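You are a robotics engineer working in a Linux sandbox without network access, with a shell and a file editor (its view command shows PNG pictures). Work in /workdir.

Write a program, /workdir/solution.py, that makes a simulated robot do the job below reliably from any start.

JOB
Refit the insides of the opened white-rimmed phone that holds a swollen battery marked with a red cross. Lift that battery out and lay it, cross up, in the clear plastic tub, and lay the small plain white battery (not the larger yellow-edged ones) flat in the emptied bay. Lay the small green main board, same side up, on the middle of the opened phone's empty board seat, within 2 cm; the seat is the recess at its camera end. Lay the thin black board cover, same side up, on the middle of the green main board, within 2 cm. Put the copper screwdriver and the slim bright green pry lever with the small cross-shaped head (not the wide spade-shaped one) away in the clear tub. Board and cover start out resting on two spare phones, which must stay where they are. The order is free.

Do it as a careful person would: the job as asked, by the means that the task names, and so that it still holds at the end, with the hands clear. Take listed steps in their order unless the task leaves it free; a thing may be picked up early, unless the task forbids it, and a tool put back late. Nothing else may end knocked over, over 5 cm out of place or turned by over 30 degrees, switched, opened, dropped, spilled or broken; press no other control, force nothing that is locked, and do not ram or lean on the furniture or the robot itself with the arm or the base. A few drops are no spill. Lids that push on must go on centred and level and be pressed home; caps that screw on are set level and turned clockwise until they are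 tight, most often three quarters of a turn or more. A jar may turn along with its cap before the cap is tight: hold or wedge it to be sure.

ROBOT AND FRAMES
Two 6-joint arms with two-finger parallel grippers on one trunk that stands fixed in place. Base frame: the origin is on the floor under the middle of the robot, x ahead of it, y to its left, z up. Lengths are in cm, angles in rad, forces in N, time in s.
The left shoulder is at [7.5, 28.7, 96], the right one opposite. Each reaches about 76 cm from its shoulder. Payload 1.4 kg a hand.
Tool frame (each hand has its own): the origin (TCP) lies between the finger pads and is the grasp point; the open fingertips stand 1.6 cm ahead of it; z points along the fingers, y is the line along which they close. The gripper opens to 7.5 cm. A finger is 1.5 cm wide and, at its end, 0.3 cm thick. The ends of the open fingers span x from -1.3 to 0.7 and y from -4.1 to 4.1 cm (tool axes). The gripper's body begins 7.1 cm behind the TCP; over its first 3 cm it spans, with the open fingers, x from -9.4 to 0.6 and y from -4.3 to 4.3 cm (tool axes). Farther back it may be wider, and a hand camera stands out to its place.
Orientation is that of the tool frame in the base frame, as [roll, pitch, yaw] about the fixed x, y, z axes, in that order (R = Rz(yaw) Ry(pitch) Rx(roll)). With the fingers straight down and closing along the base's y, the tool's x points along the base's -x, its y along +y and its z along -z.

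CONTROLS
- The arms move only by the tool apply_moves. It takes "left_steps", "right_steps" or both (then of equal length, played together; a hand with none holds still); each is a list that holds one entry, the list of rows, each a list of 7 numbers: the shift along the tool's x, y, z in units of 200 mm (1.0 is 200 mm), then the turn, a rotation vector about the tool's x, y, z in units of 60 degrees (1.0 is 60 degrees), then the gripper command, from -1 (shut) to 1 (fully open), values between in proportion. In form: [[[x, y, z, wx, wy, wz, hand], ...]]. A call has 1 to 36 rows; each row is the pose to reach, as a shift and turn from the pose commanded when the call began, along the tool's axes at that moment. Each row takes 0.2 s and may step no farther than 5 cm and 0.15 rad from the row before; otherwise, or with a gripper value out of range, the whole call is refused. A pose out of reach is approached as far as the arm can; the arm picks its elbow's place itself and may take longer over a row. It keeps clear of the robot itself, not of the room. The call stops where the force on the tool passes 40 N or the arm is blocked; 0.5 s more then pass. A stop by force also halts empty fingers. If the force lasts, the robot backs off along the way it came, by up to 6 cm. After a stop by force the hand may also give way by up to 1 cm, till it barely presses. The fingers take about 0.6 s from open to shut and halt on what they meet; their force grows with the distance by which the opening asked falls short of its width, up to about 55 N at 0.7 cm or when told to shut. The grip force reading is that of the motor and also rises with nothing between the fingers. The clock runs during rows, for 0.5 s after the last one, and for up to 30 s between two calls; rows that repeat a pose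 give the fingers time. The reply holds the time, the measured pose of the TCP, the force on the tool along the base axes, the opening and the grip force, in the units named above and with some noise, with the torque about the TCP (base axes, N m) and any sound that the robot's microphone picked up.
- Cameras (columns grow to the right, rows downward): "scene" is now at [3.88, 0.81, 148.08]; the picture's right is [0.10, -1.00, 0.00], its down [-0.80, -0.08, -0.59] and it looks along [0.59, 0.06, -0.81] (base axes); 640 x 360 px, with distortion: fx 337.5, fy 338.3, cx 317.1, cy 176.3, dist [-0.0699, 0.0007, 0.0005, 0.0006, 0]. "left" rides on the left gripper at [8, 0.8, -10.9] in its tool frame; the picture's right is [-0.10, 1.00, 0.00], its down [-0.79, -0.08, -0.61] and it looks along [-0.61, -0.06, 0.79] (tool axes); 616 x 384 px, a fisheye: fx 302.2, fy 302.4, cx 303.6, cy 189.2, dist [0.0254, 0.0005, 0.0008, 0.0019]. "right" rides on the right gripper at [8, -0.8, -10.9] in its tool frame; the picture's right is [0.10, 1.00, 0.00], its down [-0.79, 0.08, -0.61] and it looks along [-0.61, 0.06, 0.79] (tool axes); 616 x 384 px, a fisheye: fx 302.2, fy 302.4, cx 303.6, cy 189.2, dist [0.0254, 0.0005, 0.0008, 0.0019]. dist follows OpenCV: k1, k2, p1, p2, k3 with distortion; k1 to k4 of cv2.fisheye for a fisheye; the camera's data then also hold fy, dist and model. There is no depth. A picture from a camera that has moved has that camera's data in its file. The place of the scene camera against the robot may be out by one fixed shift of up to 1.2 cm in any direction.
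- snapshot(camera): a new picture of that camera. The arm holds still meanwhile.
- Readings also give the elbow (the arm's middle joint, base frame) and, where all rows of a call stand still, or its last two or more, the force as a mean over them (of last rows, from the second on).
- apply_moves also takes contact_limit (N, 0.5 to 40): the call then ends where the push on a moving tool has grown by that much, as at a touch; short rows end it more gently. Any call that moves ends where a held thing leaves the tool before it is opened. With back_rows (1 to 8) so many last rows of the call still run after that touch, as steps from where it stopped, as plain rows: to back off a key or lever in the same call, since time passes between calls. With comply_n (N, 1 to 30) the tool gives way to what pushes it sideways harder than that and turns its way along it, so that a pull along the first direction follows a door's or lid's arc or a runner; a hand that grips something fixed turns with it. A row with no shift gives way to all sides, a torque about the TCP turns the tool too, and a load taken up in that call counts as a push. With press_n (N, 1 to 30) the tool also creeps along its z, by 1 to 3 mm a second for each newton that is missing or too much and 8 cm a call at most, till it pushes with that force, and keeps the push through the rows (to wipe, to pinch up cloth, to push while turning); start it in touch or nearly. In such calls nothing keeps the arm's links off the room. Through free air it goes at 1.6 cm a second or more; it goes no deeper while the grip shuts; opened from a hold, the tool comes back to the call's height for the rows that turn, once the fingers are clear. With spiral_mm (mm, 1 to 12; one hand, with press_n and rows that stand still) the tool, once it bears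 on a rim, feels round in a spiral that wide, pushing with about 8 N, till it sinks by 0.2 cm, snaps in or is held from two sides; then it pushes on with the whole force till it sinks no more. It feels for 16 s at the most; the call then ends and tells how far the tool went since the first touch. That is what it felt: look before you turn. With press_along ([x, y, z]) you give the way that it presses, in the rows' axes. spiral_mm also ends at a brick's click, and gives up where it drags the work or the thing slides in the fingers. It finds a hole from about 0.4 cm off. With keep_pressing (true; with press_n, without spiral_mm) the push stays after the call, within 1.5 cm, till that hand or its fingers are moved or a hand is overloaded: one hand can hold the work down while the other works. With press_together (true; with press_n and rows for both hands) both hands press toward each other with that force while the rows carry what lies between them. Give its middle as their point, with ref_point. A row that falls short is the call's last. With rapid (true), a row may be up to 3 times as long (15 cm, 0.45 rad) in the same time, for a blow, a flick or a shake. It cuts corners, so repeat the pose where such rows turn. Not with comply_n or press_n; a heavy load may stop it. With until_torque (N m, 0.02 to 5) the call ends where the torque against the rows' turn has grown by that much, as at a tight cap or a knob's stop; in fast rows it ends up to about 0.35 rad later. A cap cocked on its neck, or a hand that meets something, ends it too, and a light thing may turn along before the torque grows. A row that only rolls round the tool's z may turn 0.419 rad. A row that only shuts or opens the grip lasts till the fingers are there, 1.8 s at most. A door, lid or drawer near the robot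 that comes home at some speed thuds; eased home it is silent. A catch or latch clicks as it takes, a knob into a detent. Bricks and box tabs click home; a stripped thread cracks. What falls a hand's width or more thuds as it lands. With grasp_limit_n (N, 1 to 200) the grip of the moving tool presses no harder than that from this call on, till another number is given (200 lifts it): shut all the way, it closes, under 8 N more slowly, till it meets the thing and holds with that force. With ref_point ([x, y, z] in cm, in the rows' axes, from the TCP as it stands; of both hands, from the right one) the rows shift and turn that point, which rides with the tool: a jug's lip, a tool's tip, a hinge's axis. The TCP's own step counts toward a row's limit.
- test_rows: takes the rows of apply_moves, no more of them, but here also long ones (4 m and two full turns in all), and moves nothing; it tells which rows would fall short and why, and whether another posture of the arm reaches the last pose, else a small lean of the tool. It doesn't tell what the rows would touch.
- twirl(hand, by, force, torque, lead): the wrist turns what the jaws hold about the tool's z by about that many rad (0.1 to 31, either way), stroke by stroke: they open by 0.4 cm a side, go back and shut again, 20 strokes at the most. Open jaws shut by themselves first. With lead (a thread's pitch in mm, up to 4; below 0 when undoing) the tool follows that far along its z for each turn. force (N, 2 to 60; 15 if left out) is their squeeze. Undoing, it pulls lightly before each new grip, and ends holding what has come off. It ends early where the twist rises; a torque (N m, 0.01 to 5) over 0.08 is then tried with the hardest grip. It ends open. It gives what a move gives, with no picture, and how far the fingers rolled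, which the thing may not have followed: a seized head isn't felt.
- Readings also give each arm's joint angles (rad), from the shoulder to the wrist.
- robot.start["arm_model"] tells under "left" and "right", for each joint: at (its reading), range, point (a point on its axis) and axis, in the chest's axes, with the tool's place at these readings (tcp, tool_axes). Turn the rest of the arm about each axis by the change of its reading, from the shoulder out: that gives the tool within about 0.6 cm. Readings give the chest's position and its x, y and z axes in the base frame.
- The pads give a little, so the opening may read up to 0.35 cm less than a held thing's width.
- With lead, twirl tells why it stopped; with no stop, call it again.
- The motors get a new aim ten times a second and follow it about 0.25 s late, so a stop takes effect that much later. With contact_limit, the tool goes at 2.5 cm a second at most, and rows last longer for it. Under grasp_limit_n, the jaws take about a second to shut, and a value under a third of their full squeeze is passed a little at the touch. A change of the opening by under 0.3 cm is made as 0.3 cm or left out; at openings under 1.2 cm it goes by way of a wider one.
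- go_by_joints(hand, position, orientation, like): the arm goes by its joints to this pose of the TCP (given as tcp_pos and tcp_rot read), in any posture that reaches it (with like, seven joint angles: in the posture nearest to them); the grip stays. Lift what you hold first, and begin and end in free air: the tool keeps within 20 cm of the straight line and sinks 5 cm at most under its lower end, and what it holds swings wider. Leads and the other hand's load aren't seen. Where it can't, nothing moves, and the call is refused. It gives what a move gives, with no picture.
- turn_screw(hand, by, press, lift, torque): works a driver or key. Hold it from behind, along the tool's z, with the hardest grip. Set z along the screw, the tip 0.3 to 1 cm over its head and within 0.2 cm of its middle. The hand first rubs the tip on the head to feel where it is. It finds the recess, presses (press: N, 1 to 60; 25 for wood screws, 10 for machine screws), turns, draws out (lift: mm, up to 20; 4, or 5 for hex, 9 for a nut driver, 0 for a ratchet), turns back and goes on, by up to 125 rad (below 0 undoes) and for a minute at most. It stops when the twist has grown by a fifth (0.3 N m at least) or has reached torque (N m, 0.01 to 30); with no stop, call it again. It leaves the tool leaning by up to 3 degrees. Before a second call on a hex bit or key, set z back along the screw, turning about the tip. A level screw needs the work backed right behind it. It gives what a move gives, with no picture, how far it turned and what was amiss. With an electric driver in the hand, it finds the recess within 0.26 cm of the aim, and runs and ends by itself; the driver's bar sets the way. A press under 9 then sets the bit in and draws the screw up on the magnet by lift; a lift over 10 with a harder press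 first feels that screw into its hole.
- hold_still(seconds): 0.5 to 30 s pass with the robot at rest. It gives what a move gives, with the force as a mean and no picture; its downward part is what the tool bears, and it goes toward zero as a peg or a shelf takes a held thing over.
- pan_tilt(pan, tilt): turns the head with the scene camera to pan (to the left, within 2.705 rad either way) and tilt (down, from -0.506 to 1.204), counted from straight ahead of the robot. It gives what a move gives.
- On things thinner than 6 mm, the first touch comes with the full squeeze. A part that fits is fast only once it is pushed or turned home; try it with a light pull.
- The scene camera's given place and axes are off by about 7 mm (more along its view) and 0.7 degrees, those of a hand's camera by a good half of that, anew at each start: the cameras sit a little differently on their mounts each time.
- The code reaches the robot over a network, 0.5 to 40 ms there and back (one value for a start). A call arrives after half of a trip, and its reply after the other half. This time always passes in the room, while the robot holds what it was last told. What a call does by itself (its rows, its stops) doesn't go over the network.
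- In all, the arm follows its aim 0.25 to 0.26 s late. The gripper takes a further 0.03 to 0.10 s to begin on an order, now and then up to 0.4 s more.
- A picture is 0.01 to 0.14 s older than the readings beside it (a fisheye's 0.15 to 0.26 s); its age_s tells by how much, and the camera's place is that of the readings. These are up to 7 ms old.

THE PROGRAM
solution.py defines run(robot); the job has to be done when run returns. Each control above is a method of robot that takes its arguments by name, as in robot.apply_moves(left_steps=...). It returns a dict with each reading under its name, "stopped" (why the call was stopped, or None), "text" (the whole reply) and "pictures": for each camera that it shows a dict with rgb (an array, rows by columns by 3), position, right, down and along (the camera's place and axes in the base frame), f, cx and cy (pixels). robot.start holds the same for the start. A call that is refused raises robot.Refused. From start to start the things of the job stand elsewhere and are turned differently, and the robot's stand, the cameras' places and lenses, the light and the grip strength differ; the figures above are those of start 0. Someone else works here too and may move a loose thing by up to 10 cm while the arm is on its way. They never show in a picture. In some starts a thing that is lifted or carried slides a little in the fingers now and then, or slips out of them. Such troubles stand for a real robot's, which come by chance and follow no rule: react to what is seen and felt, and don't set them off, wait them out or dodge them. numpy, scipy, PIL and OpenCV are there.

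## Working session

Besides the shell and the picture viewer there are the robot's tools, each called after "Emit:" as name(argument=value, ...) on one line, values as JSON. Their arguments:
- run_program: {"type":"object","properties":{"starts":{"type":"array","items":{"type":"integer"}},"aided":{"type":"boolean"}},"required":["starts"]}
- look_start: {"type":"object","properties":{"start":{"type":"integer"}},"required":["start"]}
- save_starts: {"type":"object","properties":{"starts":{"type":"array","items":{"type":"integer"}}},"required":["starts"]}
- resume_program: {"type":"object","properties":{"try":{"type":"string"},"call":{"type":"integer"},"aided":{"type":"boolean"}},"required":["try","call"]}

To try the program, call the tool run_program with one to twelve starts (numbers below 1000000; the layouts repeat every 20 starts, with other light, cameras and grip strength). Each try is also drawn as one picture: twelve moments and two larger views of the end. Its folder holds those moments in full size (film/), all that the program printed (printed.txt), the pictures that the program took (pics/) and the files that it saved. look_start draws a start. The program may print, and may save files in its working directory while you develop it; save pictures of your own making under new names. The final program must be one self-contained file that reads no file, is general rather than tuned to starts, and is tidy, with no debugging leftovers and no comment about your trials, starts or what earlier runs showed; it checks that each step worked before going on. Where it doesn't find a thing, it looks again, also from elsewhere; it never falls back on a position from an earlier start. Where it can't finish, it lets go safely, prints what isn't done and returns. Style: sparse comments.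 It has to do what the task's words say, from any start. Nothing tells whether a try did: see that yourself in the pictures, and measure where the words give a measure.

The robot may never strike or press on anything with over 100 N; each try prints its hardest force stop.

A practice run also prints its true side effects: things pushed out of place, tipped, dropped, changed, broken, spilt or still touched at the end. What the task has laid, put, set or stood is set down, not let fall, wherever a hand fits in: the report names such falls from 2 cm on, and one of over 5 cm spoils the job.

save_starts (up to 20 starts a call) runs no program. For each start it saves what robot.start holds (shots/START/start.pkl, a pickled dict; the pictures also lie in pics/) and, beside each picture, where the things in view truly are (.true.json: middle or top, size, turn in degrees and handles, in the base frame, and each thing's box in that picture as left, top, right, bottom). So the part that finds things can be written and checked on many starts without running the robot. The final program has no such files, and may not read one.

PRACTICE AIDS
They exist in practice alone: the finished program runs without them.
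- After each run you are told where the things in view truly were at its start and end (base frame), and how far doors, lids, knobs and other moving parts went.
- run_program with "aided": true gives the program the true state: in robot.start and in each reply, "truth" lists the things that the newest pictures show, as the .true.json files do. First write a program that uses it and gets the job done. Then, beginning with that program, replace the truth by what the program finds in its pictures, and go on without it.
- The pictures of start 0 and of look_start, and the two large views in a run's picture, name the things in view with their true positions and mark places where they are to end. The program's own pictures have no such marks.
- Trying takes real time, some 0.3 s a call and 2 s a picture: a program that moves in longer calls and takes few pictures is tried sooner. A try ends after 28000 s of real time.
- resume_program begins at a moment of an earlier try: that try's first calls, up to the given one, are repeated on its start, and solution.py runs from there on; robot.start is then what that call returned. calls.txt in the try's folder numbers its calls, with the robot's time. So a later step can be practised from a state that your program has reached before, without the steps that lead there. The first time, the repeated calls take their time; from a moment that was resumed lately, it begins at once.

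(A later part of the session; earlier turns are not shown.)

Emit:
run_program(starts=[0,2,3,9,13,14,21,16], aided=true)

```text
start 0: the program ran to its end; ended at 503 s after 329 calls; force stops 0; side effects: none; picture: runs/013_start0/film.png
truly, at the start (base frame, cm): screwdriver middle [50.6, -10.0, 76.5], turned -92.0 degrees; parts tub middle [63.7, -17.9, 78.0], turned 90.0 degrees; pry lever middle [48.0, -14.0, 76.2], turned 0.0 degrees; swollen battery middle [54.3, -0.1, 76.8], turned -90.0 degrees; parts tub top [63.7, -17.9, 76.4], turned 90.0 degrees; spare battery middle [52.4, -31.5, 76.2], turned 4.0 degrees; battery bay top [54.1, -0.1, 76.4], turned -90.0 degrees; main board middle [65.7, 10.5, 77.1], turned -153.0 degrees; board cover seat top [60.4, 0.0, 76.5], turned -90.0 degrees; board cover middle [51.0, 14.0, 77.1], turned -90.0 degrees; speaker module middle [49.7, 0.0, 76.6], turned -90.0 degrees; phone middle [51.0, 14.0, 76.5], turned 0.0 degrees; opened phone middle [56.0, 0.0, 76.4], turned -90.0 degrees; small phone frame middle [63.1, -17.6, 77.4], turned -177.0 degrees; small phone frame middle [64.6, -17.7, 76.7], turned 178.0 degrees
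truly, at the end (base frame, cm): screwdriver middle [58.2, -10.1, 76.4], turned 171.0 degrees; parts tub middle [63.6, -18.0, 78.0], turned 89.0 degrees; pry lever middle [59.4, -17.9, 76.9], turned 2.0 degrees; swollen battery middle [65.1, -17.9, 78.1], turned -90.0 degrees; parts tub top [63.6, -18.0, 76.4], turned 89.0 degrees; spare battery middle [54.4, 0.2, 76.6], turned -88.0 degrees; battery bay top [54.2, 0.1, 76.4], turned -89.0 degrees; main board middle [60.3, 0.4, 76.4], turned -90.0 degrees; board cover seat top [60.5, 0.3, 76.5], turned -89.0 degrees; board cover middle [60.6, 0.3, 76.7], turned -89.0 degrees
truly, parts that move: swivel cap turns from 0 (shut) to 360 (open) degrees: 0 at the start, 0 to 3.4 on the way, 3.4 at the end; tweezer leg turns from 0 (shut) to 3 (open) degrees: -0 at the start, -0 to -0 on the way, -0 at the end; power key slides from 0 (shut) to 1 (open) mm: -0 at the start, -0 to -0 on the way, -0 at the end
screwdriver: the fingers missed the screwdriver
screwdriver: the fingers missed the screwdriver
screwdriver: the fingers missed the screwdriver
screwdriver: the fingers missed the screwdriver
screwdriver: the fingers missed the screwdriver
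Not done: screwdriver

start 2: the program ran to its end; ended at 322 s after 200 calls; force stops 0; side effects: none; picture: runs/013_start2/film.png
truly, at the start (base frame, cm): screwdriver middle [35.6, -10.0, 76.5], turned -92.0 degrees; parts tub middle [44.9, -26.0, 78.0], turned 102.0 degrees; pry lever middle [33.0, -14.0, 76.2], turned 0.0 degrees; swollen battery middle [39.3, -0.1, 76.8], turned -90.0 degrees; parts tub top [44.9, -26.0, 76.4], turned 102.0 degrees; spare battery middle [29.2, -36.1, 76.2], turned 60.0 degrees; battery bay top [39.1, -0.1, 76.4], turned -90.0 degrees; main board middle [50.4, 9.8, 77.1], turned 150.0 degrees; board cover seat top [45.4, 0.0, 76.5], turned -90.0 degrees; board cover middle [36.0, 14.0, 77.1], turned -90.0 degrees; speaker module middle [34.7, 0.0, 76.6], turned -90.0 degrees; small phone frame middle [44.2, -25.8, 77.4], turned -165.0 degrees; swivel cap middle [29.7, -10.0, 77.0], turned to 0.0 degrees (shut 0.0, open 360.0); phone middle [36.0, 14.0, 76.5], turned 0.0 degrees; small phone frame middle [45.7, -25.6, 76.7], turned -170.0 degrees; opened phone middle [41.0, 0.0, 76.4], turned -90.0 degrees
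truly, at the end (base frame, cm): screwdriver middle [49.3, -24.7, 77.0], turned -176.0 degrees; parts tub middle [44.9, -26.0, 78.0], turned 102.0 degrees; pry lever middle [41.2, -26.7, 77.9], turned -168.0 degrees; swollen battery middle [45.4, -25.7, 78.1], turned 11.0 degrees; parts tub top [44.9, -26.0, 76.4], turned 102.0 degrees; spare battery middle [39.4, 0.0, 76.6], turned -89.0 degrees; battery bay top [39.1, 0.1, 76.4], turned -90.0 degrees; board cover seat top [45.4, 0.2, 76.5], turned -90.0 degrees; board cover middle [45.4, 0.3, 76.7], turned -90.0 degrees; small phone frame middle [44.3, -25.9, 77.4], turned -165.0 degrees; small phone frame middle [45.7, -25.7, 76.7], turned -170.0 degrees; swivel cap middle [50.3, -30.5, 76.8], turned to 3.4 degrees (shut 0.0, open 360.0); phone middle [36.0, 14.0, 76.5], turned 0.0 degrees; screw dish middle [56.5, -42.5, 76.7], turned -90.0 degrees
truly, parts that move: swivel cap turns from 0 (shut) to 360 (open) degrees: 0 at the start, 0 to 3.4 on the way, 3.4 at the end; tweezer leg turns from 0 (shut) to 3 (open) degrees: -0 at the start, -0 to -0 on the way, -0 at the end; power key slides from 0 (shut) to 1 (open) mm: -0 at the start, -0 to -0 on the way, -0 at the end
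All six things are in place.

start 3: the program ran to its end; ended at 374 s after 224 calls; force stops 0; side effects: none; picture: runs/013_start3/film.png
truly, at the start (base frame, cm): screwdriver middle [45.6, -10.0, 76.5], turned -92.0 degrees; parts tub middle [58.0, -16.0, 78.0], turned -90.0 degrees; pry lever middle [43.0, -14.0, 76.2], turned 0.0 degrees; swollen battery middle [49.3, -0.1, 76.8], turned -90.0 degrees; parts tub top [58.0, -16.0, 76.4], turned -90.0 degrees; spare battery middle [44.4, -27.0, 76.2], turned 90.0 degrees; battery bay top [49.1, -0.1, 76.4], turned -90.0 degrees; main board middle [59.3, 15.8, 77.1], turned 165.0 degrees; board cover seat top [55.4, 0.0, 76.5], turned -90.0 degrees; board cover middle [46.0, 14.0, 77.1], turned -90.0 degrees; phone middle [46.0, 14.0, 76.5], turned 0.0 degrees; speaker module middle [44.7, 0.0, 76.6], turned -90.0 degrees; opened phone middle [51.0, 0.0, 76.4], turned -90.0 degrees; small phone frame middle [57.1, -16.2, 76.7], turned -2.0 degrees; small phone frame middle [58.6, -16.3, 77.4], turned 3.0 degrees; small phone middle [60.0, 13.0, 76.5], turned 0.0 degrees
truly, at the end (base frame, cm): screwdriver middle [54.1, -15.1, 77.4], turned 0.0 degrees; parts tub middle [58.2, -16.0, 78.0], turned -90.0 degrees; swollen battery middle [59.0, -15.9, 78.1], turned -91.0 degrees; parts tub top [58.2, -16.0, 76.4], turned -90.0 degrees; spare battery middle [49.3, -0.2, 76.6], turned -89.0 degrees; battery bay top [49.0, -0.1, 76.4], turned -90.0 degrees; main board middle [55.3, 0.1, 76.7], turned 180.0 degrees; board cover seat top [55.3, 0.0, 76.5], turned -90.0 degrees; board cover middle [55.7, -0.1, 76.9], turned -89.0 degrees; phone middle [46.0, 14.0, 76.5], turned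 0.0 degrees
truly, parts that move: swivel cap turns from 0 (shut) to 360 (open) degrees: 0 at the start, 0 to 0 on the way, 0 at the end; tweezer leg turns from 0 (shut) to 3 (open) degrees: -0 at the start, -0 to -0 on the way, -0 at the end; power key slides from 0 (shut) to 1 (open) mm: -0 at the start, -0 to -0 on the way, -0 at the end
All six things are in place.

start 9: the program ran to its end; ended at 373 s after 261 calls; force stops 0; side effects: screwdriver was let fall 4 cm into its place; picture: runs/013_start9/film.png
truly, at the start (base frame, cm): screwdriver middle [40.6, 0.0, 76.5], turned -92.0 degrees; parts tub middle [53.0, -6.0, 78.0], turned -90.0 degrees; pry lever middle [38.0, -4.0, 76.2], turned 0.0 degrees; swollen battery middle [44.4, 9.9, 76.8], turned -90.0 degrees; parts tub top [53.0, -6.0, 76.4], turned -90.0 degrees; spare battery middle [39.5, -18.9, 76.2], turned -129.0 degrees; battery bay top [44.1, 9.9, 76.4], turned -90.0 degrees; main board middle [55.1, 25.3, 77.1], turned 146.0 degrees; board cover seat top [50.4, 10.0, 76.5], turned -90.0 degrees; board cover middle [41.0, 24.0, 77.1], turned -90.0 degrees; speaker module middle [39.7, 10.0, 76.6], turned -90.0 degrees; phone middle [41.0, 24.0, 76.5], turned 0.0 degrees; swivel cap middle [34.7, 0.0, 77.0], turned to 0.0 degrees (shut 0.0, open 360.0); opened phone middle [46.0, 10.0, 76.4], turned -90.0 degrees; small phone middle [55.0, 23.0, 76.5], turned 0.0 degrees; small phone frame middle [52.1, -6.2, 76.7], turned -2.0 degrees
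truly, at the end (base frame, cm): screwdriver middle [47.3, 1.9, 76.4], turned 128.0 degrees; parts tub middle [52.7, -5.1, 78.0], turned -108.0 degrees; pry lever middle [48.4, -4.4, 77.1], turned -19.0 degrees; swollen battery middle [53.8, -5.5, 78.1], turned -109.0 degrees; parts tub top [52.7, -5.1, 76.4], turned -108.0 degrees; spare battery middle [44.6, 10.0, 76.6], turned -91.0 degrees; battery bay top [44.4, 10.1, 76.4], turned -90.0 degrees; main board middle [50.6, 10.1, 76.4], turned 90.0 degrees; board cover seat top [50.7, 10.2, 76.5], turned -90.0 degrees; board cover middle [50.7, 10.2, 76.7], turned -90.0 degrees; phone middle [41.0, 24.0, 76.5], turned 0.0 degrees
truly, parts that move: swivel cap turns from 0 (shut) to 360 (open) degrees: 0 at the start, -54 to 0 on the way, -54 at the end; tweezer leg turns from 0 (shut) to 3 (open) degrees: -0 at the start, -0 to -0 on the way, -0 at the end; power key slides from 0 (shut) to 1 (open) mm: -0 at the start, -0 to -0 on the way, -0 at the end
screwdriver: the fingers missed the screwdriver
screwdriver: the screwdriver is not where it was
screwdriver: the fingers missed the screwdriver
screwdriver: the screwdriver is not where it was
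screwdriver: the screwdriver is not where it was
Not done: screwdriver

start 13: the program ran to its end; ended at 434 s after 295 calls; force stops 0; side effects: none; picture: runs/013_start13/film.png
truly, at the start (base frame, cm): screwdriver middle [35.6, -20.0, 76.5], turned -92.0 degrees; parts tub middle [48.0, -26.0, 78.0], turned -90.0 degrees; pry lever middle [33.0, -24.0, 76.2], turned 0.0 degrees; swollen battery middle [39.3, -10.1, 76.8], turned -90.0 degrees; parts tub top [48.0, -26.0, 76.4], turned -90.0 degrees; spare battery middle [33.6, -36.9, 76.2], turned -160.0 degrees; battery bay top [39.1, -10.1, 76.4], turned -90.0 degrees; main board middle [50.7, -0.1, 77.1], turned -155.0 degrees; board cover seat top [45.4, -10.0, 76.5], turned -90.0 degrees; board cover middle [36.0, 4.0, 77.1], turned -90.0 degrees; phone middle [36.0, 4.0, 76.5], turned 0.0 degrees; speaker module middle [34.7, -10.0, 76.6], turned -90.0 degrees; swivel cap middle [29.7, -20.0, 77.0], turned to 0.0 degrees (shut 0.0, open 360.0); opened phone middle [41.0, -10.0, 76.4], turned -90.0 degrees; small phone middle [50.0, 3.0, 76.5], turned 0.0 degrees; small phone frame middle [47.1, -26.2, 76.7], turned -2.0 degrees
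truly, at the end (base frame, cm): screwdriver middle [52.1, -25.4, 76.8], turned 2.0 degrees; parts tub middle [47.9, -26.0, 78.0], turned -90.0 degrees; pry lever middle [44.0, -25.6, 77.4], turned -179.0 degrees; swollen battery middle [47.8, -25.6, 78.1], turned -1.0 degrees; parts tub top [47.9, -26.0, 76.4], turned -90.0 degrees; spare battery middle [39.3, -10.0, 76.6], turned -90.0 degrees; battery bay top [39.1, -10.0, 76.4], turned -90.0 degrees; main board middle [45.5, -10.0, 76.4], turned -90.0 degrees; board cover seat top [45.4, -9.9, 76.5], turned -90.0 degrees; board cover middle [45.5, -10.0, 76.6], turned -90.0 degrees; small phone frame middle [46.5, -26.2, 76.7], turned -2.0 degrees; small phone frame middle [48.2, -26.4, 77.4], turned 2.0 degrees; tiny screw middle [34.5, -13.0, 76.6], turned -90.0 degrees; screw dish middle [56.5, -52.5, 76.7], turned -90.0 degrees; tiny screw middle [34.5, -10.1, 76.6], turned -90.0 degrees; speaker module middle [34.7, -9.9, 76.6], turned -90.0 degrees
truly, parts that move: swivel cap turns from 0 (shut) to 360 (open) degrees: 0 at the start, -7 to 0 on the way, -7 at the end; power key slides from 0 (shut) to 1 (open) mm: -0 at the start, -0 to -0 on the way, -0 at the end
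screwdriver: the fingers missed the screwdriver
screwdriver: the fingers missed the screwdriver
screwdriver: the fingers missed the screwdriver
screwdriver: the fingers missed the screwdriver
white battery: the right arm stopped short: stopped in row 14 (right hand): the held thing left the tool; the commanded pose is now the measured one
All six things are in place.

start 14: the program ran to its end; ended at 381 s after 253 calls; force stops 0; side effects: none; picture: runs/013_start14/film.png
truly, at the start (base frame, cm): screwdriver middle [45.6, -20.0, 76.5], turned -92.0 degrees; parts tub middle [58.0, -26.0, 78.0], turned -90.0 degrees; pry lever middle [43.0, -24.0, 76.2], turned 0.0 degrees; swollen battery middle [49.3, -10.1, 76.8], turned -90.0 degrees; parts tub top [58.0, -26.0, 76.4], turned -90.0 degrees; spare battery middle [49.8, -41.6, 76.2], turned -168.0 degrees; battery bay top [49.1, -10.1, 76.4], turned -90.0 degrees; main board middle [60.0, -0.4, 77.1], turned 63.0 degrees; board cover seat top [55.4, -10.0, 76.5], turned -90.0 degrees; board cover middle [46.0, 4.0, 77.1], turned -90.0 degrees; phone middle [46.0, 4.0, 76.5], turned 0.0 degrees; speaker module middle [44.7, -10.0, 76.6], turned -90.0 degrees; opened phone middle [51.0, -10.0, 76.4], turned -90.0 degrees; small phone frame middle [57.1, -26.2, 76.7], turned -2.0 degrees; small phone frame middle [58.6, -26.3, 77.4], turned 3.0 degrees; small phone middle [60.0, 3.0, 76.5], turned 0.0 degrees
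truly, at the end (base frame, cm): screwdriver middle [46.3, -19.1, 76.4], turned 94.0 degrees; parts tub middle [58.0, -26.0, 78.0], turned -90.0 degrees; pry lever middle [54.1, -26.0, 77.3], turned -180.0 degrees; swollen battery middle [58.8, -26.0, 78.1], turned -92.0 degrees; parts tub top [58.0, -26.0, 76.4], turned -90.0 degrees; spare battery middle [49.2, -10.1, 76.6], turned -90.0 degrees; battery bay top [49.2, -10.1, 76.4], turned -90.0 degrees; main board middle [54.7, -10.0, 76.7], turned 88.0 degrees; board cover seat top [55.5, -10.0, 76.5], turned -90.0 degrees; board cover middle [55.4, -10.2, 76.8], turned -90.0 degrees; swivel cap middle [40.4, -19.5, 76.4], turned to 0.0 degrees (shut 0.0, open 360.0)
truly, parts that move: swivel cap turns from 0 (shut) to 360 (open) degrees: 0 at the start, 0 to 0 on the way, 0 at the end
screwdriver: the fingers missed the screwdriver
screwdriver: the fingers missed the screwdriver
screwdriver: the screwdriver is not where it was
screwdriver: the screwdriver is not where it was
screwdriver: the screwdriver is not where it was
white battery: the white battery is not where it was
Not done: screwdriver

start 21: the program ran to its end; ended at 351 s after 226 calls; force stops 0; side effects: none; picture: runs/013_start21/film.png
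truly, at the start (base frame, cm): screwdriver middle [35.6, -5.0, 76.5], turned -92.0 degrees; parts tub middle [47.3, -19.1, 78.0], turned -77.0 degrees; pry lever middle [33.0, -9.0, 76.2], turned 0.0 degrees; swollen battery middle [39.4, 4.9, 76.8], turned -90.0 degrees; parts tub top [47.3, -19.1, 76.4], turned -77.0 degrees; spare battery middle [32.3, -28.6, 76.2], turned 13.0 degrees; battery bay top [39.1, 4.9, 76.4], turned -90.0 degrees; main board middle [49.4, 15.1, 77.1], turned 63.0 degrees; board cover seat top [45.4, 5.0, 76.5], turned -90.0 degrees; board cover middle [36.0, 19.0, 77.1], turned -90.0 degrees; speaker module middle [34.7, 5.0, 76.6], turned -90.0 degrees; swivel cap middle [29.7, -5.0, 77.0], turned to 0.0 degrees (shut 0.0, open 360.0); opened phone middle [41.0, 5.0, 76.4], turned -90.0 degrees; phone middle [36.0, 19.0, 76.5], turned 0.0 degrees; small phone frame middle [46.5, -19.5, 76.7], turned 11.0 degrees; small phone frame middle [48.0, -19.3, 77.4], turned 16.0 degrees
truly, at the end (base frame, cm): screwdriver middle [51.4, -17.6, 76.8], turned 14.0 degrees; parts tub middle [47.3, -19.1, 78.0], turned -77.0 degrees; pry lever middle [43.1, -19.9, 77.4], turned 17.0 degrees; swollen battery middle [47.3, -19.1, 78.1], turned 12.0 degrees; parts tub top [47.3, -19.1, 76.4], turned -77.0 degrees; spare battery middle [39.3, 5.1, 76.6], turned -90.0 degrees; battery bay top [39.1, 5.0, 76.4], turned -90.0 degrees; main board middle [45.4, 5.2, 76.4], turned 90.0 degrees; board cover seat top [45.4, 5.1, 76.5], turned -90.0 degrees; board cover middle [45.5, 5.1, 76.7], turned -90.0 degrees; phone middle [36.0, 19.0, 76.5], turned 0.0 degrees; small phone frame middle [46.5, -19.5, 76.7], turned 11.0 degrees; screw dish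 middle [56.5, -37.5, 76.7], turned -90.0 degrees; small phone frame middle [47.8, -19.3, 77.4], turned 16.0 degrees; small phone middle [50.0, 18.0, 76.5], turned 0.0 degrees
truly, parts that move: swivel cap turns from 0 (shut) to 360 (open) degrees: 0 at the start, 0 to 9.9 on the way, 9.9 at the end; wallet flap turns from 178 (shut) to 0 (open) degrees: 0 at the start, 0 to 0 on the way, 0 at the end; tweezer leg turns from 0 (shut) to 3 (open) degrees: -0 at the start, -0 to -0 on the way, -0 at the end; power key slides from 0 (shut) to 1 (open) mm: -0 at the start, -0 to -0 on the way, -0 at the end
swollen battery: the right arm stopped short: stopped in row 11 (right hand): the held thing left the tool; the commanded pose is now the measured one
screwdriver: the fingers missed the screwdriver
All six things are in place.

start 16: the program ran to its end; ended at 422 s after 285 calls; force stops 0; side effects: none; picture: runs/013_start16/film.png
truly, at the start (base frame, cm): screwdriver middle [40.6, -10.0, 76.5], turned -92.0 degrees; parts tub middle [51.0, -19.1, 78.0], turned 1.0 degrees; pry lever middle [38.0, -14.0, 76.2], turned 0.0 degrees; swollen battery middle [44.3, -0.1, 76.8], turned -90.0 degrees; parts tub top [51.0, -19.1, 76.4], turned 1.0 degrees; spare battery middle [47.1, -34.8, 76.2], turned 32.0 degrees; battery bay top [44.1, -0.1, 76.4], turned -90.0 degrees; main board middle [54.5, 12.1, 77.1], turned 110.0 degrees; board cover seat top [50.4, 0.0, 76.5], turned -90.0 degrees; board cover middle [41.0, 14.0, 77.1], turned -90.0 degrees; swivel cap middle [34.7, -10.0, 77.0], turned to 0.0 degrees (shut 0.0, open 360.0); speaker module middle [39.7, 0.0, 76.6], turned -90.0 degrees; phone middle [41.0, 14.0, 76.5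], turned 0.0 degrees; small phone frame middle [51.3, -18.5, 77.4], turned 94.0 degrees; small phone frame middle [51.2, -20.0, 76.7], turned 89.0 degrees; opened phone middle [46.0, 0.0, 76.4], turned -90.0 degrees
truly, at the end (base frame, cm): screwdriver middle [51.9, -22.9, 77.4], turned -88.0 degrees; parts tub middle [51.0, -19.1, 78.0], turned 1.0 degrees; pry lever middle [51.2, -14.5, 77.1], turned 66.0 degrees; swollen battery middle [51.6, -19.4, 78.1], turned -89.0 degrees; parts tub top [51.0, -19.1, 76.4], turned 1.0 degrees; spare battery middle [44.5, 0.1, 76.6], turned -91.0 degrees; battery bay top [44.1, 0.0, 76.4], turned -90.0 degrees; main board middle [50.5, 0.2, 76.4], turned 89.0 degrees; board cover seat top [50.4, 0.2, 76.5], turned -90.0 degrees; board cover middle [50.5, 0.1, 76.7], turned -90.0 degrees; swivel cap middle [45.9, -23.1, 77.4], turned to 0.3 degrees (shut 0.0, open 360.0); phone middle [41.0, 14.0, 76.5], turned 0.0 degrees
truly, parts that move: swivel cap turns from 0 (shut) to 360 (open) degrees: 0 at the start, 0 to 0.3 on the way, 0.3 at the end; temperature dial turns from 0 (shut) to 120 (open) degrees: 0 at the start, 0 to 0 on the way, 0 at the end; warming plate switch turns from -12 (shut) to 12 (open) degrees: -12 at the start, -12 to -12 on the way, -12 at the end; tweezer leg turns from 0 (shut) to 3 (open) degrees: -0 at the start, -0 to -0 on the way, -0 at the end; power key slides from 0 (shut) to 1 (open) mm: -0 at the start, -0 to -0 on the way, -0 at the end
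screwdriver: the fingers missed the screwdriver
screwdriver: the fingers missed the screwdriver
screwdriver: the fingers missed the screwdriver
screwdriver: the fingers missed the screwdriver
All six things are in place.
```

```bash
cd /workdir/dev; ls; wc -l src/*.py; cat src/60_job.py
```

```text
b1.py
b2.py
b3.py
b4.py
b5.py
ba0.py
ba1.py
build.sh
cam0.py
e1.py
ed.py
ev.py
evshow.py
exp1.py
exp2.py
exp3.py
exp_base.py
fing.pkl
fing.py
fr.py
fr2.py
fr3.py
fr4.py
kin.py
lib.py
mv.py
o0
o1
pics.py
pl.py
s1.py
show.py
src
t.py
t2.py
t3.py
t4.py
tab.py
tb.py
v8.pkl
wrap.py
  120 src/10_geometry.py
  187 src/20_view.py
  364 src/30_shapes.py
  255 src/40_arm.py
  191 src/50_bench.py
  403 src/60_job.py
 1520 total
# ---------------------------------------------------------------- the job

ENDS, SIDES = (0.0, np.pi), (np.pi / 2, -np.pi / 2)
# turns: of the hand against the thing; along: where it is pinched; spare: extra opening; force: of the grip.
Grip = namedtuple("Grip", "turns along spare force")
GRIPS = {
    "swollen battery": Grip(ENDS, 0.0, 0.8, 12),
    "screwdriver": Grip(ENDS, -0.5, 1.8, 15),
    "pry lever": Grip(ENDS, 0.3, 1.8, 12),
    "white battery": Grip(ENDS, 0.0, 0.8, 12),
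    "main board": Grip(ENDS + SIDES, 0.0, 0.9, 8),
    "board cover": Grip(ENDS + SIDES, 0.0, 0.6, 8),
}
AFTER = {"white battery": "swollen battery", "board cover": "main board"}
LEANS = np.radians([0, 6, 12, 18, 24, 29, 34, 38, 42, 46, -7, -14, -21])
# A pose at which a thing may end, in the frame of another thing or of the table (None).
Goal = namedtuple("Goal", "cost anchor pose")


@dataclass
class Plan:
    cost: float
    arm: Arm
    grasp: Frame
    width: float
    source: Frame
    goal: Goal

    @property
    def held(self):
        return -0.4 < self.arm.gap - self.width < 0.2


def pinch(point, turn, lean):
    """The hand's pose that has the lowest part of its fingertips at this point."""
    hand = pointing((0, 0, 0), turn, lean)
    corners = hand([TIP, TIP * (-1, 1, 1)])
    share = np.clip(0.5 + 4 * lean, 0, 1)
    return hand.shifted(point - np.r_[(share * corners[0] + (1 - share) * corners[1])[:2], corners[:, 2].min()])


def depth_inside(points, pose, size, radius=0.7):
    """How far points lie inside the rounded outline of a thing, seen from above."""
    beyond = abs(pose.inverse()(points)[..., :2]) - size[:2] / 2 + radius
    return radius - norm(np.maximum(beyond, 0)) - np.minimum(beyond.max(-1), 0)


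class Job:
    def __init__(self, robot):
        self.robot, self.bench = robot, Bench(robot)
        self.poses, self.finished = self.bench.poses, self.bench.carriers
        self.misses = Counter()

    def resolve(self, goal):
        return self.poses[goal.anchor] @ goal.pose if goal.anchor else goal.pose

    def over(self, name, points):
        return depth_inside(points, self.poses[name], SHAPES[name].size)

    def goals(self, name):
        if name == "white battery":
            return [Goal(0, "phone", BAY)]
        if name == "main board":
            return [Goal(1.5 * (turn in ENDS), "phone", SEAT @ lying(0, 0, 0, turn)) for turn in SIDES + ENDS]
        if name == "board cover":
            return [Goal(0, "phone", SEAT @ lying(0, 0, 0.2, turn)) for turn in ENDS]
        if name == "swollen battery":
            return [Goal(2 * abs(y) + 0.2 * abs(x), "tub", lying(x, y, TUB_FILL, turn))
                    for x, y, turn in product((0, -2.5, 2.5), (0, -1.2, 1.2), ENDS + SIDES)]
        stowed = [self.poses["tub"].inverse()(self.poses[other].p)[1] for other in TOOLS if other in self.finished]
        goals = []
        for y, turn, roll in product((-3.9, 3.9, -3.3, 3.3), ENDS, (0, -0.15, 0.15, -0.3, 0.3, -0.5, 0.5)):
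            taken = any(abs(y - other) < 1.2 for other in stowed)
            pose = lying(0, y, TUB_FILL + 0.15 + 0.3 * taken, turn) @ Frame(R=rotation((roll, 0, 0)))
            goals.append(Goal(2 * (3.9 - abs(y)) + 6 * roll ** 2 + taken, "tub", pose))
        return goals

    def seated(self):
        """Whether the corners of the white battery show where they would if it lay flat in the bay."""
        view, shape = self.bench.seen_in["white battery"], SHAPES["white battery"]
        to_bay = (self.poses["phone"] @ BAY).inverse()
        pose, eye = to_bay @ Sighting(view, shape, self.poses["white battery"], Sighting.LOOSE).pose, to_bay(view.pose.p)
        rays, corners = shape.solid(pose)[1::2] - eye, shape.solid(Frame())[1::2]
        apparent = eye + rays * ((corners - eye) / rays)[:, 2:]
        trace("   off", pose.p, np.degrees(pose.yaw), np.degrees(pose.tilt), (apparent - corners)[:, 0], (apparent - corners)[:, 1])
        return abs(apparent - corners).max() < BAY_PLAY + (0.06 if pose.tilt < 0.022 else -0.04)

    def in_place(self, name, within):
        pose = self.poses[name]
        if name == "white battery":
            return self.seated()
        if name in ("main board", "board cover"):
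            below = self.poses["main board"] if name == "board cover" else self.poses["phone"] @ SEAT
            trace("   off", pose.p - below.p)
            return norm((pose.p - below.p)[:2]) < within
        return self.over("tub", SHAPES[name].solid(pose)).min() > 0.1 and pose.tilt < 0.2

    # ---- planning

    def footing_cost(self, name, hand, width):
        """Whether a finger would meet the edge of a phone as it closes."""
        phones = [(spare, SHAPES["spare phone"].size) for spare in self.bench.spares]
        cost = 0.0
        for phone, sign in product(phones + [(self.poses["phone"], SHAPES["phone"].size)], (-1, 1)):
            shut, wide = (depth_inside(hand([(x, sign * gap / 2, 1.6) for x in (0, 0.6)]), *phone).max()
                          for gap in (width, width + GRIPS[name].spare))
            cost += 2 * ramp(shut, -0.4, -0.1) * ramp(wide, 0.35, 0.1)
        return cost

    def workable(self, arm, hand, gap, room=0.13):
        x, y, z = (hand.inverse() @ self.poses["tub"])(SHAPES["tub"].points).T
        back = 1.6 - z
        touching = (back > -0.5) & (x < 1.1) & (x > -1.2 - 0.9 * back) & (abs(y) < gap / 2 + 0.6 + 0.3 * back)
        touching |= norm(np.c_[x, y, z] - arm.mount.p) < 4
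        return not touching.any() and arm.reaches(hand, room)

    def plan(self, name, pose, goals, limit=np.inf):
        """The cheapest way to take a thing from this pose to one of the goals, or None."""
        grip, size, options = GRIPS[name], SHAPES[name].size, []
        for turn, lean, shift in product(grip.turns, LEANS, (0, -1, 1) if name == "main board" else (0,)):
            width = {"pry lever": 0.7}.get(name, size[int(turn in ENDS)])
            grasp = pinch((grip.along + shift * np.cos(turn), shift * np.sin(turn), 0), turn, lean)
            cost = (8 if lean > 0 else 20) * lean ** 2 + 0.3 * abs(shift) + self.footing_cost(name, pose @ grasp, width)
            cost += self.misses[name, width]
            for arm in self.bench.arms:
                far = 0.01 * norm(pose.p - arm.chain.points[0]) + 0.1 * arm.parked
                options += [Plan(cost + far + goal.cost, arm, grasp, width, pose, goal) for goal in goals]
        can_pick = {}
        for plan in sorted(options, key=lambda plan: plan.cost):
            if plan.cost > limit:
                break
            if (plan.arm, plan.grasp) not in can_pick:
                can_pick[plan.arm, plan.grasp] = self.workable(plan.arm, pose @ plan.grasp, plan.width + grip.spare)
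            if can_pick[plan.arm, plan.grasp]:
                if self.workable(plan.arm, self.resolve(plan.goal) @ plan.grasp, plan.width):
                    return plan
        return None

    def free_places(self, name):
        """Places on the table near the phone with room for a thing and the fingers."""
        others = [(pose, SHAPES[other].size) for other, pose in self.poses.items() if other != name]
        others += [(pose, SHAPES["spare phone"].size) for pose in self.bench.spares]
        middle = self.bench.cloth.middle
        places = plane_grid(middle[:2] - (7, 32), middle[:2] + (12, 32), 1.0, TABLE).reshape(-1, 3)
        room = np.min([-depth_inside(places, *other) for other in others], axis=0)
        places, kept = places[room > 5.6], []
        for place in places[np.argsort(norm(places - self.poses["phone"].p))]:
            if all(norm(place - other) > 9 for other in kept):
                kept.append(place)
        return kept[:4]

    def route(self, name):
        """A direct plan, or else one that first lays the thing where it can be gripped anew."""
        pose, goals = self.poses[name], self.goals(name)
        best = self.plan(name, pose, goals)
        for place in self.free_places(name) if best is None or best.cost > 5 else ():
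            for turn in np.arange(8) * np.pi / 4:
                stop = lying(*place, self.poses["phone"].yaw + turn)
                limit = min(best.cost - 3.5, 4.5) if best else 4.5
                onward = self.plan(name, stop, goals, limit)
                first = onward and self.plan(name, pose, [Goal(onward.cost + 3, None, stop)], best.cost if best else 12)
                best = first or best
            if best and not best.goal.anchor:
                break
        if best is None:
            raise Unreachable(name)
        trace("  plan", name, best.arm.side, best.cost, "lean", np.degrees(np.arcsin(-best.grasp.R[2, 0])), "width", best.width, best.goal.anchor, best.goal.pose.p, best.goal.pose.yaw)
        return best

    # ---- handling

    @staticmethod
    def hover(arm, goal, aim, height, within):
        """Brings the hand to a height over the goal, which aim() finds anew in a fresh picture."""
        for k in range(6):
            arm.settle(goal.shifted(UP * height), within)
            goal = aim()
            trace("   hover", miss(arm.pose, goal.shifted(UP * height)) * DEG)
            if arm.is_at(goal.shifted(UP * height), (1.3 + 0.3 * k) * within):
                break
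        return goal

    def touch_down(self, arm, goal, aim, height, within, beyond, push=0.6):
        for k in range(4):
            arm.lower(self.hover(arm, goal, aim, height, within), beyond, push)
            goal = aim()
            trace("   touch", miss(arm.pose, goal) * DEG, "tip", arm.pose(TIP))
            if arm.is_at(goal, (1.8 + 0.3 * k) * within + (0, 0, np.inf, np.inf, np.inf, 0)):
                break
        return goal

    def pick(self, name):
        """Lifts a thing and gives the plan for it."""
        bench, grip = self.bench, GRIPS[name]
        plan = self.route(name)
        for _ in range(4):
            arm, expected = plan.arm, self.poses[name]
            arm.opening = FULL_GAP
            bench.travel(arm, (expected @ plan.grasp).shifted(UP * 5))
            pose = bench.spot(bench.look(arm), name)
            if norm(pose.p - expected.p) < 2 and abs(wrap(pose.yaw - expected.yaw)) < 0.15:
                if self.workable(arm, pose @ plan.grasp, plan.width + grip.spare, 0.06):
                    break
            plan = self.route(name)
        else:
            raise Failed(f"the {name} does not stay in sight")

        def aim():
            found = bench.spot(bench.look(arm), name, trust=0.5, tracking=True)
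            if norm(found.p - pose.p) > 2:
                raise Failed(f"the {name} has moved")
            return found @ plan.grasp

        # Little of a battery stands out of the bay, so the fingertips have to bear firmly on the ledges.
        in_bay = "battery" in name and self.over("phone", pose.p) > 2.5
        arm.opening = min(plan.width + grip.spare, FULL_GAP)
        within = ROUGH if name in TOOLS else CENTRED
        goal = self.touch_down(arm, pose @ plan.grasp, aim, SHAPES[name].size[2] + 0.8, within, 0.5, 0.6 + 0.9 * in_bay)
        if miss(arm.pose, goal)[2] > 0.6:
            arm.settle(goal.shifted(-0.25 * UP), np.minimum(within, 0.15))
        arm.grip(grip.force)
        trace("   gripped", arm.gap)
        if not plan.held:
            self.misses[name, plan.width] += 1
            raise Failed(f"the fingers missed the {name}")
        # What the fingertips stand on tells the thing's height better than a picture does.
        pose = self.poses[name]
        felt = tip_height(arm.pose) - 0.2 * in_bay - pose.p[2]
        arm.load = arm.pose.inverse() @ pose.shifted(UP * felt * (abs(felt) < 0.35))
        arm.rise(0.6, pace=0.15)
        arm.rise(1.2, pace=1.0)
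        trace("   lifted", arm.gap, felt)
        return plan

    def look_loaded(self, name, plan):
        """Takes a picture, notes how the thing sits in the fingers and gives the rest of the view."""
        arm, shape = plan.arm, SHAPES[name]
        self.poses[name] = arm.pose @ arm.load
        if not plan.held:
            raise Failed(f"the {name} has slipped out")
        view = self.bench.look(arm)
        self.poses[name] = arm.pose @ arm.load
        found = Sighting(view, shape, self.poses[name])
        slid = self.bench.near(view, name, (1, 1, 0.15, 0.08 if name in PLATES else 1e-3, 0.08, 0.1), 1.0)
        trace("    flat/slid", found.score, slid.score, found.pose.step_to(slid.pose) * DEG)
        if slid.score > 1.35 * found.score:
            found = slid
        trace_sighting(self.bench, name, found, "held")
        if found.score > 0.6 * Bench.SURE[name]:
            self.poses[name], arm.load = found.pose, arm.pose.inverse() @ found.pose
        return view.without([shape.solid(self.poses[name], 0.1)], 1)

    def ferry(self, arm, name, goal):
        """Carries a thing to above its goal, as low as can be and round the tub if it doesn't go there."""
        start, end = arm.pose(TIP), goal(TIP)
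        aside = np.cross(end - start, UP) / (norm(end - start) + 1e-6)
        for shift in (0, 3, -3, 6, -6, 9, -9):
            via = (start + end) / 2 + shift * aside
            if self.over("tub", np.linspace([start, via], [via, end], 12)).max() < -norm(SHAPES[name].size) / 2 - 0.8:
                height = 2.6
                break
        else:
            shift, height = 0, SHAPES["tub"].size[2] + 0.7
        hang = max(hand(TIP)[2] - min(SHAPES[name].solid(hand @ arm.load)[:, 2].min(), tip_height(hand))
                   for hand in (arm.pose, goal))
        height += TABLE + hang
        self.bench.travel(arm, goal.shifted(UP * (height - end[2])), height, 2.5, shift * aside)

    def place(self, name, plan):
        arm, bench, anchor = plan.arm, self.bench, plan.goal.anchor

        def aim(tracking=True):
            view = self.look_loaded(name, plan)
            if anchor:
                bench.spot(view, anchor, 0.5 if tracking else 0.7, tracking)
            return arm.eased(self.resolve(plan.goal) @ arm.load.inverse())

        self.look_loaded(name, plan)
        goal = self.resolve(plan.goal) @ arm.load.inverse()
        for _ in range(3):
            self.ferry(arm, name, goal)
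            goal = aim(tracking=False)
            if norm(miss(arm.pose, goal)[:2]) < 1.2:
                break
        if self.over("phone", goal(TIP)) > 0:
            # The fingers have no room in the phone's recesses, so they stop at its rim.
            goal = self.hover(arm, goal, aim, 1.3, ROUGH)
            height = max(TABLE + SHAPES["phone"].size[2] + 0.15 - tip_height(goal), 0.1)
            self.hover(arm, goal, aim, height, FINE if "battery" in name else FINE * (1.6, 2, 1.2, 1.5, 1.5, 1.5))
        elif anchor and name in TOOLS:
            # Bearing down beside the middle would tip what lies in the tub.
            self.hover(arm, self.hover(arm, goal, aim, 1.3, ROUGH), aim, 0, np.minimum(ROUGH, 0.2))
        else:
            self.touch_down(arm, goal, aim, 1.3, ROUGH, 1.4)
        arm.release(0.5)
        arm.rise(1.0, pace=0.5)
        arm.rise(3.5, rest=2)
        arm.release(FULL_GAP)
        view = bench.look(arm)
        if anchor:
            bench.spot(view, anchor, trust=0.5, tracking=True)
        # A tool may roll out of sight inside the tub.
        with suppress(Lost if anchor and name in TOOLS else ()):
            bench.spot(view, name, trust=0.7, tracking=True)

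    def let_go(self):
        """Sets down whatever a hand still holds and lifts the hands clear."""
        for arm in self.bench.arms:
            if arm.parked:
                continue
            with suppress(Failed, self.robot.Refused):
                if arm.load and arm.gap > 0.3:
                    arm.lower(arm.pose, 8)
            with suppress(Failed, self.robot.Refused):
                if arm.opening == 0:
                    arm.release(0.8)
                arm.rise(max(TABLE + 7 - arm.pose(TIP)[2], 0.5))
            if arm.adrift:
                arm.park()

    def carry(self, name):
        plan = self.pick(name)
        try:
            self.place(name, plan)
        except Lost:
            if plan.arm.load:
                self.place(name, replace(plan, goal=Goal(0, None, plan.source)))
            raise
        finally:
            if plan.arm.opening == 0:
                held = plan.arm.pose @ plan.grasp.inverse()
                self.poses[name] = lying(*held.p[:2], TABLE + 0.5, held.yaw)

    def transfer(self, name, lost):
        """Works on a thing until it is seen in its place; lost lists what has to be looked for first."""
        unreachable = 0
        for attempt in range(10):
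            try:
                if not lost:
                    self.carry(name)
                while lost:
                    self.bench.find(lost[0])
                    del lost[0]
                if self.in_place(name, 0.8 if attempt < 3 else 1.5):
                    self.finished[name] = self.goals(name)[0].anchor
                    return
            except (Failed, self.robot.Refused) as trouble:
                print(f"{name}: {trouble}")
                trace("TROUBLE", name, trouble)
                self.let_go()
                unreachable += isinstance(trouble, Unreachable)
                if lost or unreachable > 1:
                    return
                lost = list(dict.fromkeys([getattr(trouble, "thing", name), name]))

    def review(self):
        """Looks at the phone and the tub once more and gives the things that have left their places."""
        gone = []
        for anchor in set(self.finished.values()):
            view = self.bench.inspect(self.poses[anchor].p, height=7)
            try:
                self.bench.spot(view, anchor, trust=0.7)
            except Lost:
                self.bench.find(anchor)
            for name in PLATES + TOOLS:
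                covered = name == "main board" and "board cover" in self.finished
                if self.finished.get(name) == anchor and not covered:
                    before = self.poses[name]
                    try:
                        shift = self.bench.spot(self.bench.seen_in[anchor], name, 0.5, tracking=True).p - before.p
                        gone += [name] * bool(norm(shift[:2]) > 1 and not self.in_place(name, 1.5))
                    except Lost:
                        gone += [name] * (name in PLATES)
        trace("review", gone)
        return gone

    def run(self):
        self.bench.survey()
        gone = []
        for _ in range(2):
            for name in GRIPS:
                if name not in self.finished and (name not in AFTER or AFTER[name] in self.finished):
                    trace("=====", name)
                    self.transfer(name, [name] * (name in gone))
            gone = self.review()
            for name in gone:
                del self.finished[name]
            if not gone:
                break


def run(robot):
    job = Job(robot)
    try:
        job.run()
    except (Failed, robot.Refused) as trouble:
        print("Stopped:", trouble)
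        job.let_go()
    for arm in job.bench.arms:
        with suppress(Failed, robot.Refused):
            arm.park()
    left = [name for name in GRIPS if name not in job.finished]
    print("Not done: " + ", ".join(left) if left else "All six things are in place.")
```

```bash
cd /workdir; for s in 0 9 13 14 16 21; do echo == $s; grep -n 'gripped\|missed' runs/013_start$s/out.txt | head -20; done
```

```text
== 0
45:[41]    gripped 5.71
94:[77]    gripped 0.0
95:[77] TROUBLE screwdriver the fingers missed the screwdriver
113:[98]    gripped 0.0
114:[98] TROUBLE screwdriver the fingers missed the screwdriver
138:[122]    gripped 0.07
139:[122] TROUBLE screwdriver the fingers missed the screwdriver
157:[140]    gripped 0.0
158:[140] TROUBLE screwdriver the fingers missed the screwdriver
176:[160]    gripped 0.0
177:[160] TROUBLE screwdriver the fingers missed the screwdriver
195:[175]    gripped 0.59
238:[205]    gripped 5.71
307:[266]    gripped 5.35
352:[305]    gripped 6.87
== 9
36:[36]    gripped 5.72
73:[65]    gripped 0.06
74:[65] TROUBLE screwdriver the fingers missed the screwdriver
114:[98]    gripped 0.0
115:[98] TROUBLE screwdriver the fingers missed the screwdriver
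167:[137]    gripped 0.61
224:[181]    gripped 5.74
262:[211]    gripped 4.94
298:[241]    gripped 6.9
== 13
28:[28]    gripped 5.74
69:[57]    gripped 0.01
70:[57] TROUBLE screwdriver the fingers missed the screwdriver
88:[74]    gripped 0.0
89:[74] TROUBLE screwdriver the fingers missed the screwdriver
107:[92]    gripped 0.0
108:[92] TROUBLE screwdriver the fingers missed the screwdriver
124:[108]    gripped 0.0
125:[108] TROUBLE screwdriver the fingers missed the screwdriver
140:[122]    gripped 0.71
189:[173]    gripped 0.59
223:[197]    gripped 5.75
245:[216]    gripped 5.75
280:[241]    gripped 5.33
315:[274]    gripped 6.9
== 14
28:[28]    gripped 5.72
68:[58]    gripped 0.03
69:[58] TROUBLE screwdriver the fingers missed the screwdriver
88:[77]    gripped 0.0
89:[77] TROUBLE screwdriver the fingers missed the screwdriver
158:[129]    gripped 0.59
203:[161]    gripped 5.75
246:[198]    gripped 4.94
287:[223]    gripped 6.86
== 16
27:[28]    gripped 5.74
85:[64]    gripped 0.02
86:[64] TROUBLE screwdriver the fingers missed the screwdriver
101:[82]    gripped 0.02
102:[82] TROUBLE screwdriver the fingers missed the screwdriver
120:[100]    gripped 0.0
121:[100] TROUBLE screwdriver the fingers missed the screwdriver
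140:[118]    gripped 0.0
141:[118] TROUBLE screwdriver the fingers missed the screwdriver
156:[134]    gripped 0.67
194:[159]    gripped 0.61
231:[185]    gripped 5.76
263:[210]    gripped 5.76
301:[239]    gripped 5.34
336:[263]    gripped 6.86
== 21
27:[30]    gripped 5.74
53:[55]    gripped 5.74
94:[84]    gripped 0.03
95:[84] TROUBLE screwdriver the fingers missed the screwdriver
110:[98]    gripped 0.68
145:[121]    gripped 0.59
183:[150]    gripped 5.74
218:[177]    gripped 5.36
253:[201]    gripped 6.91
```

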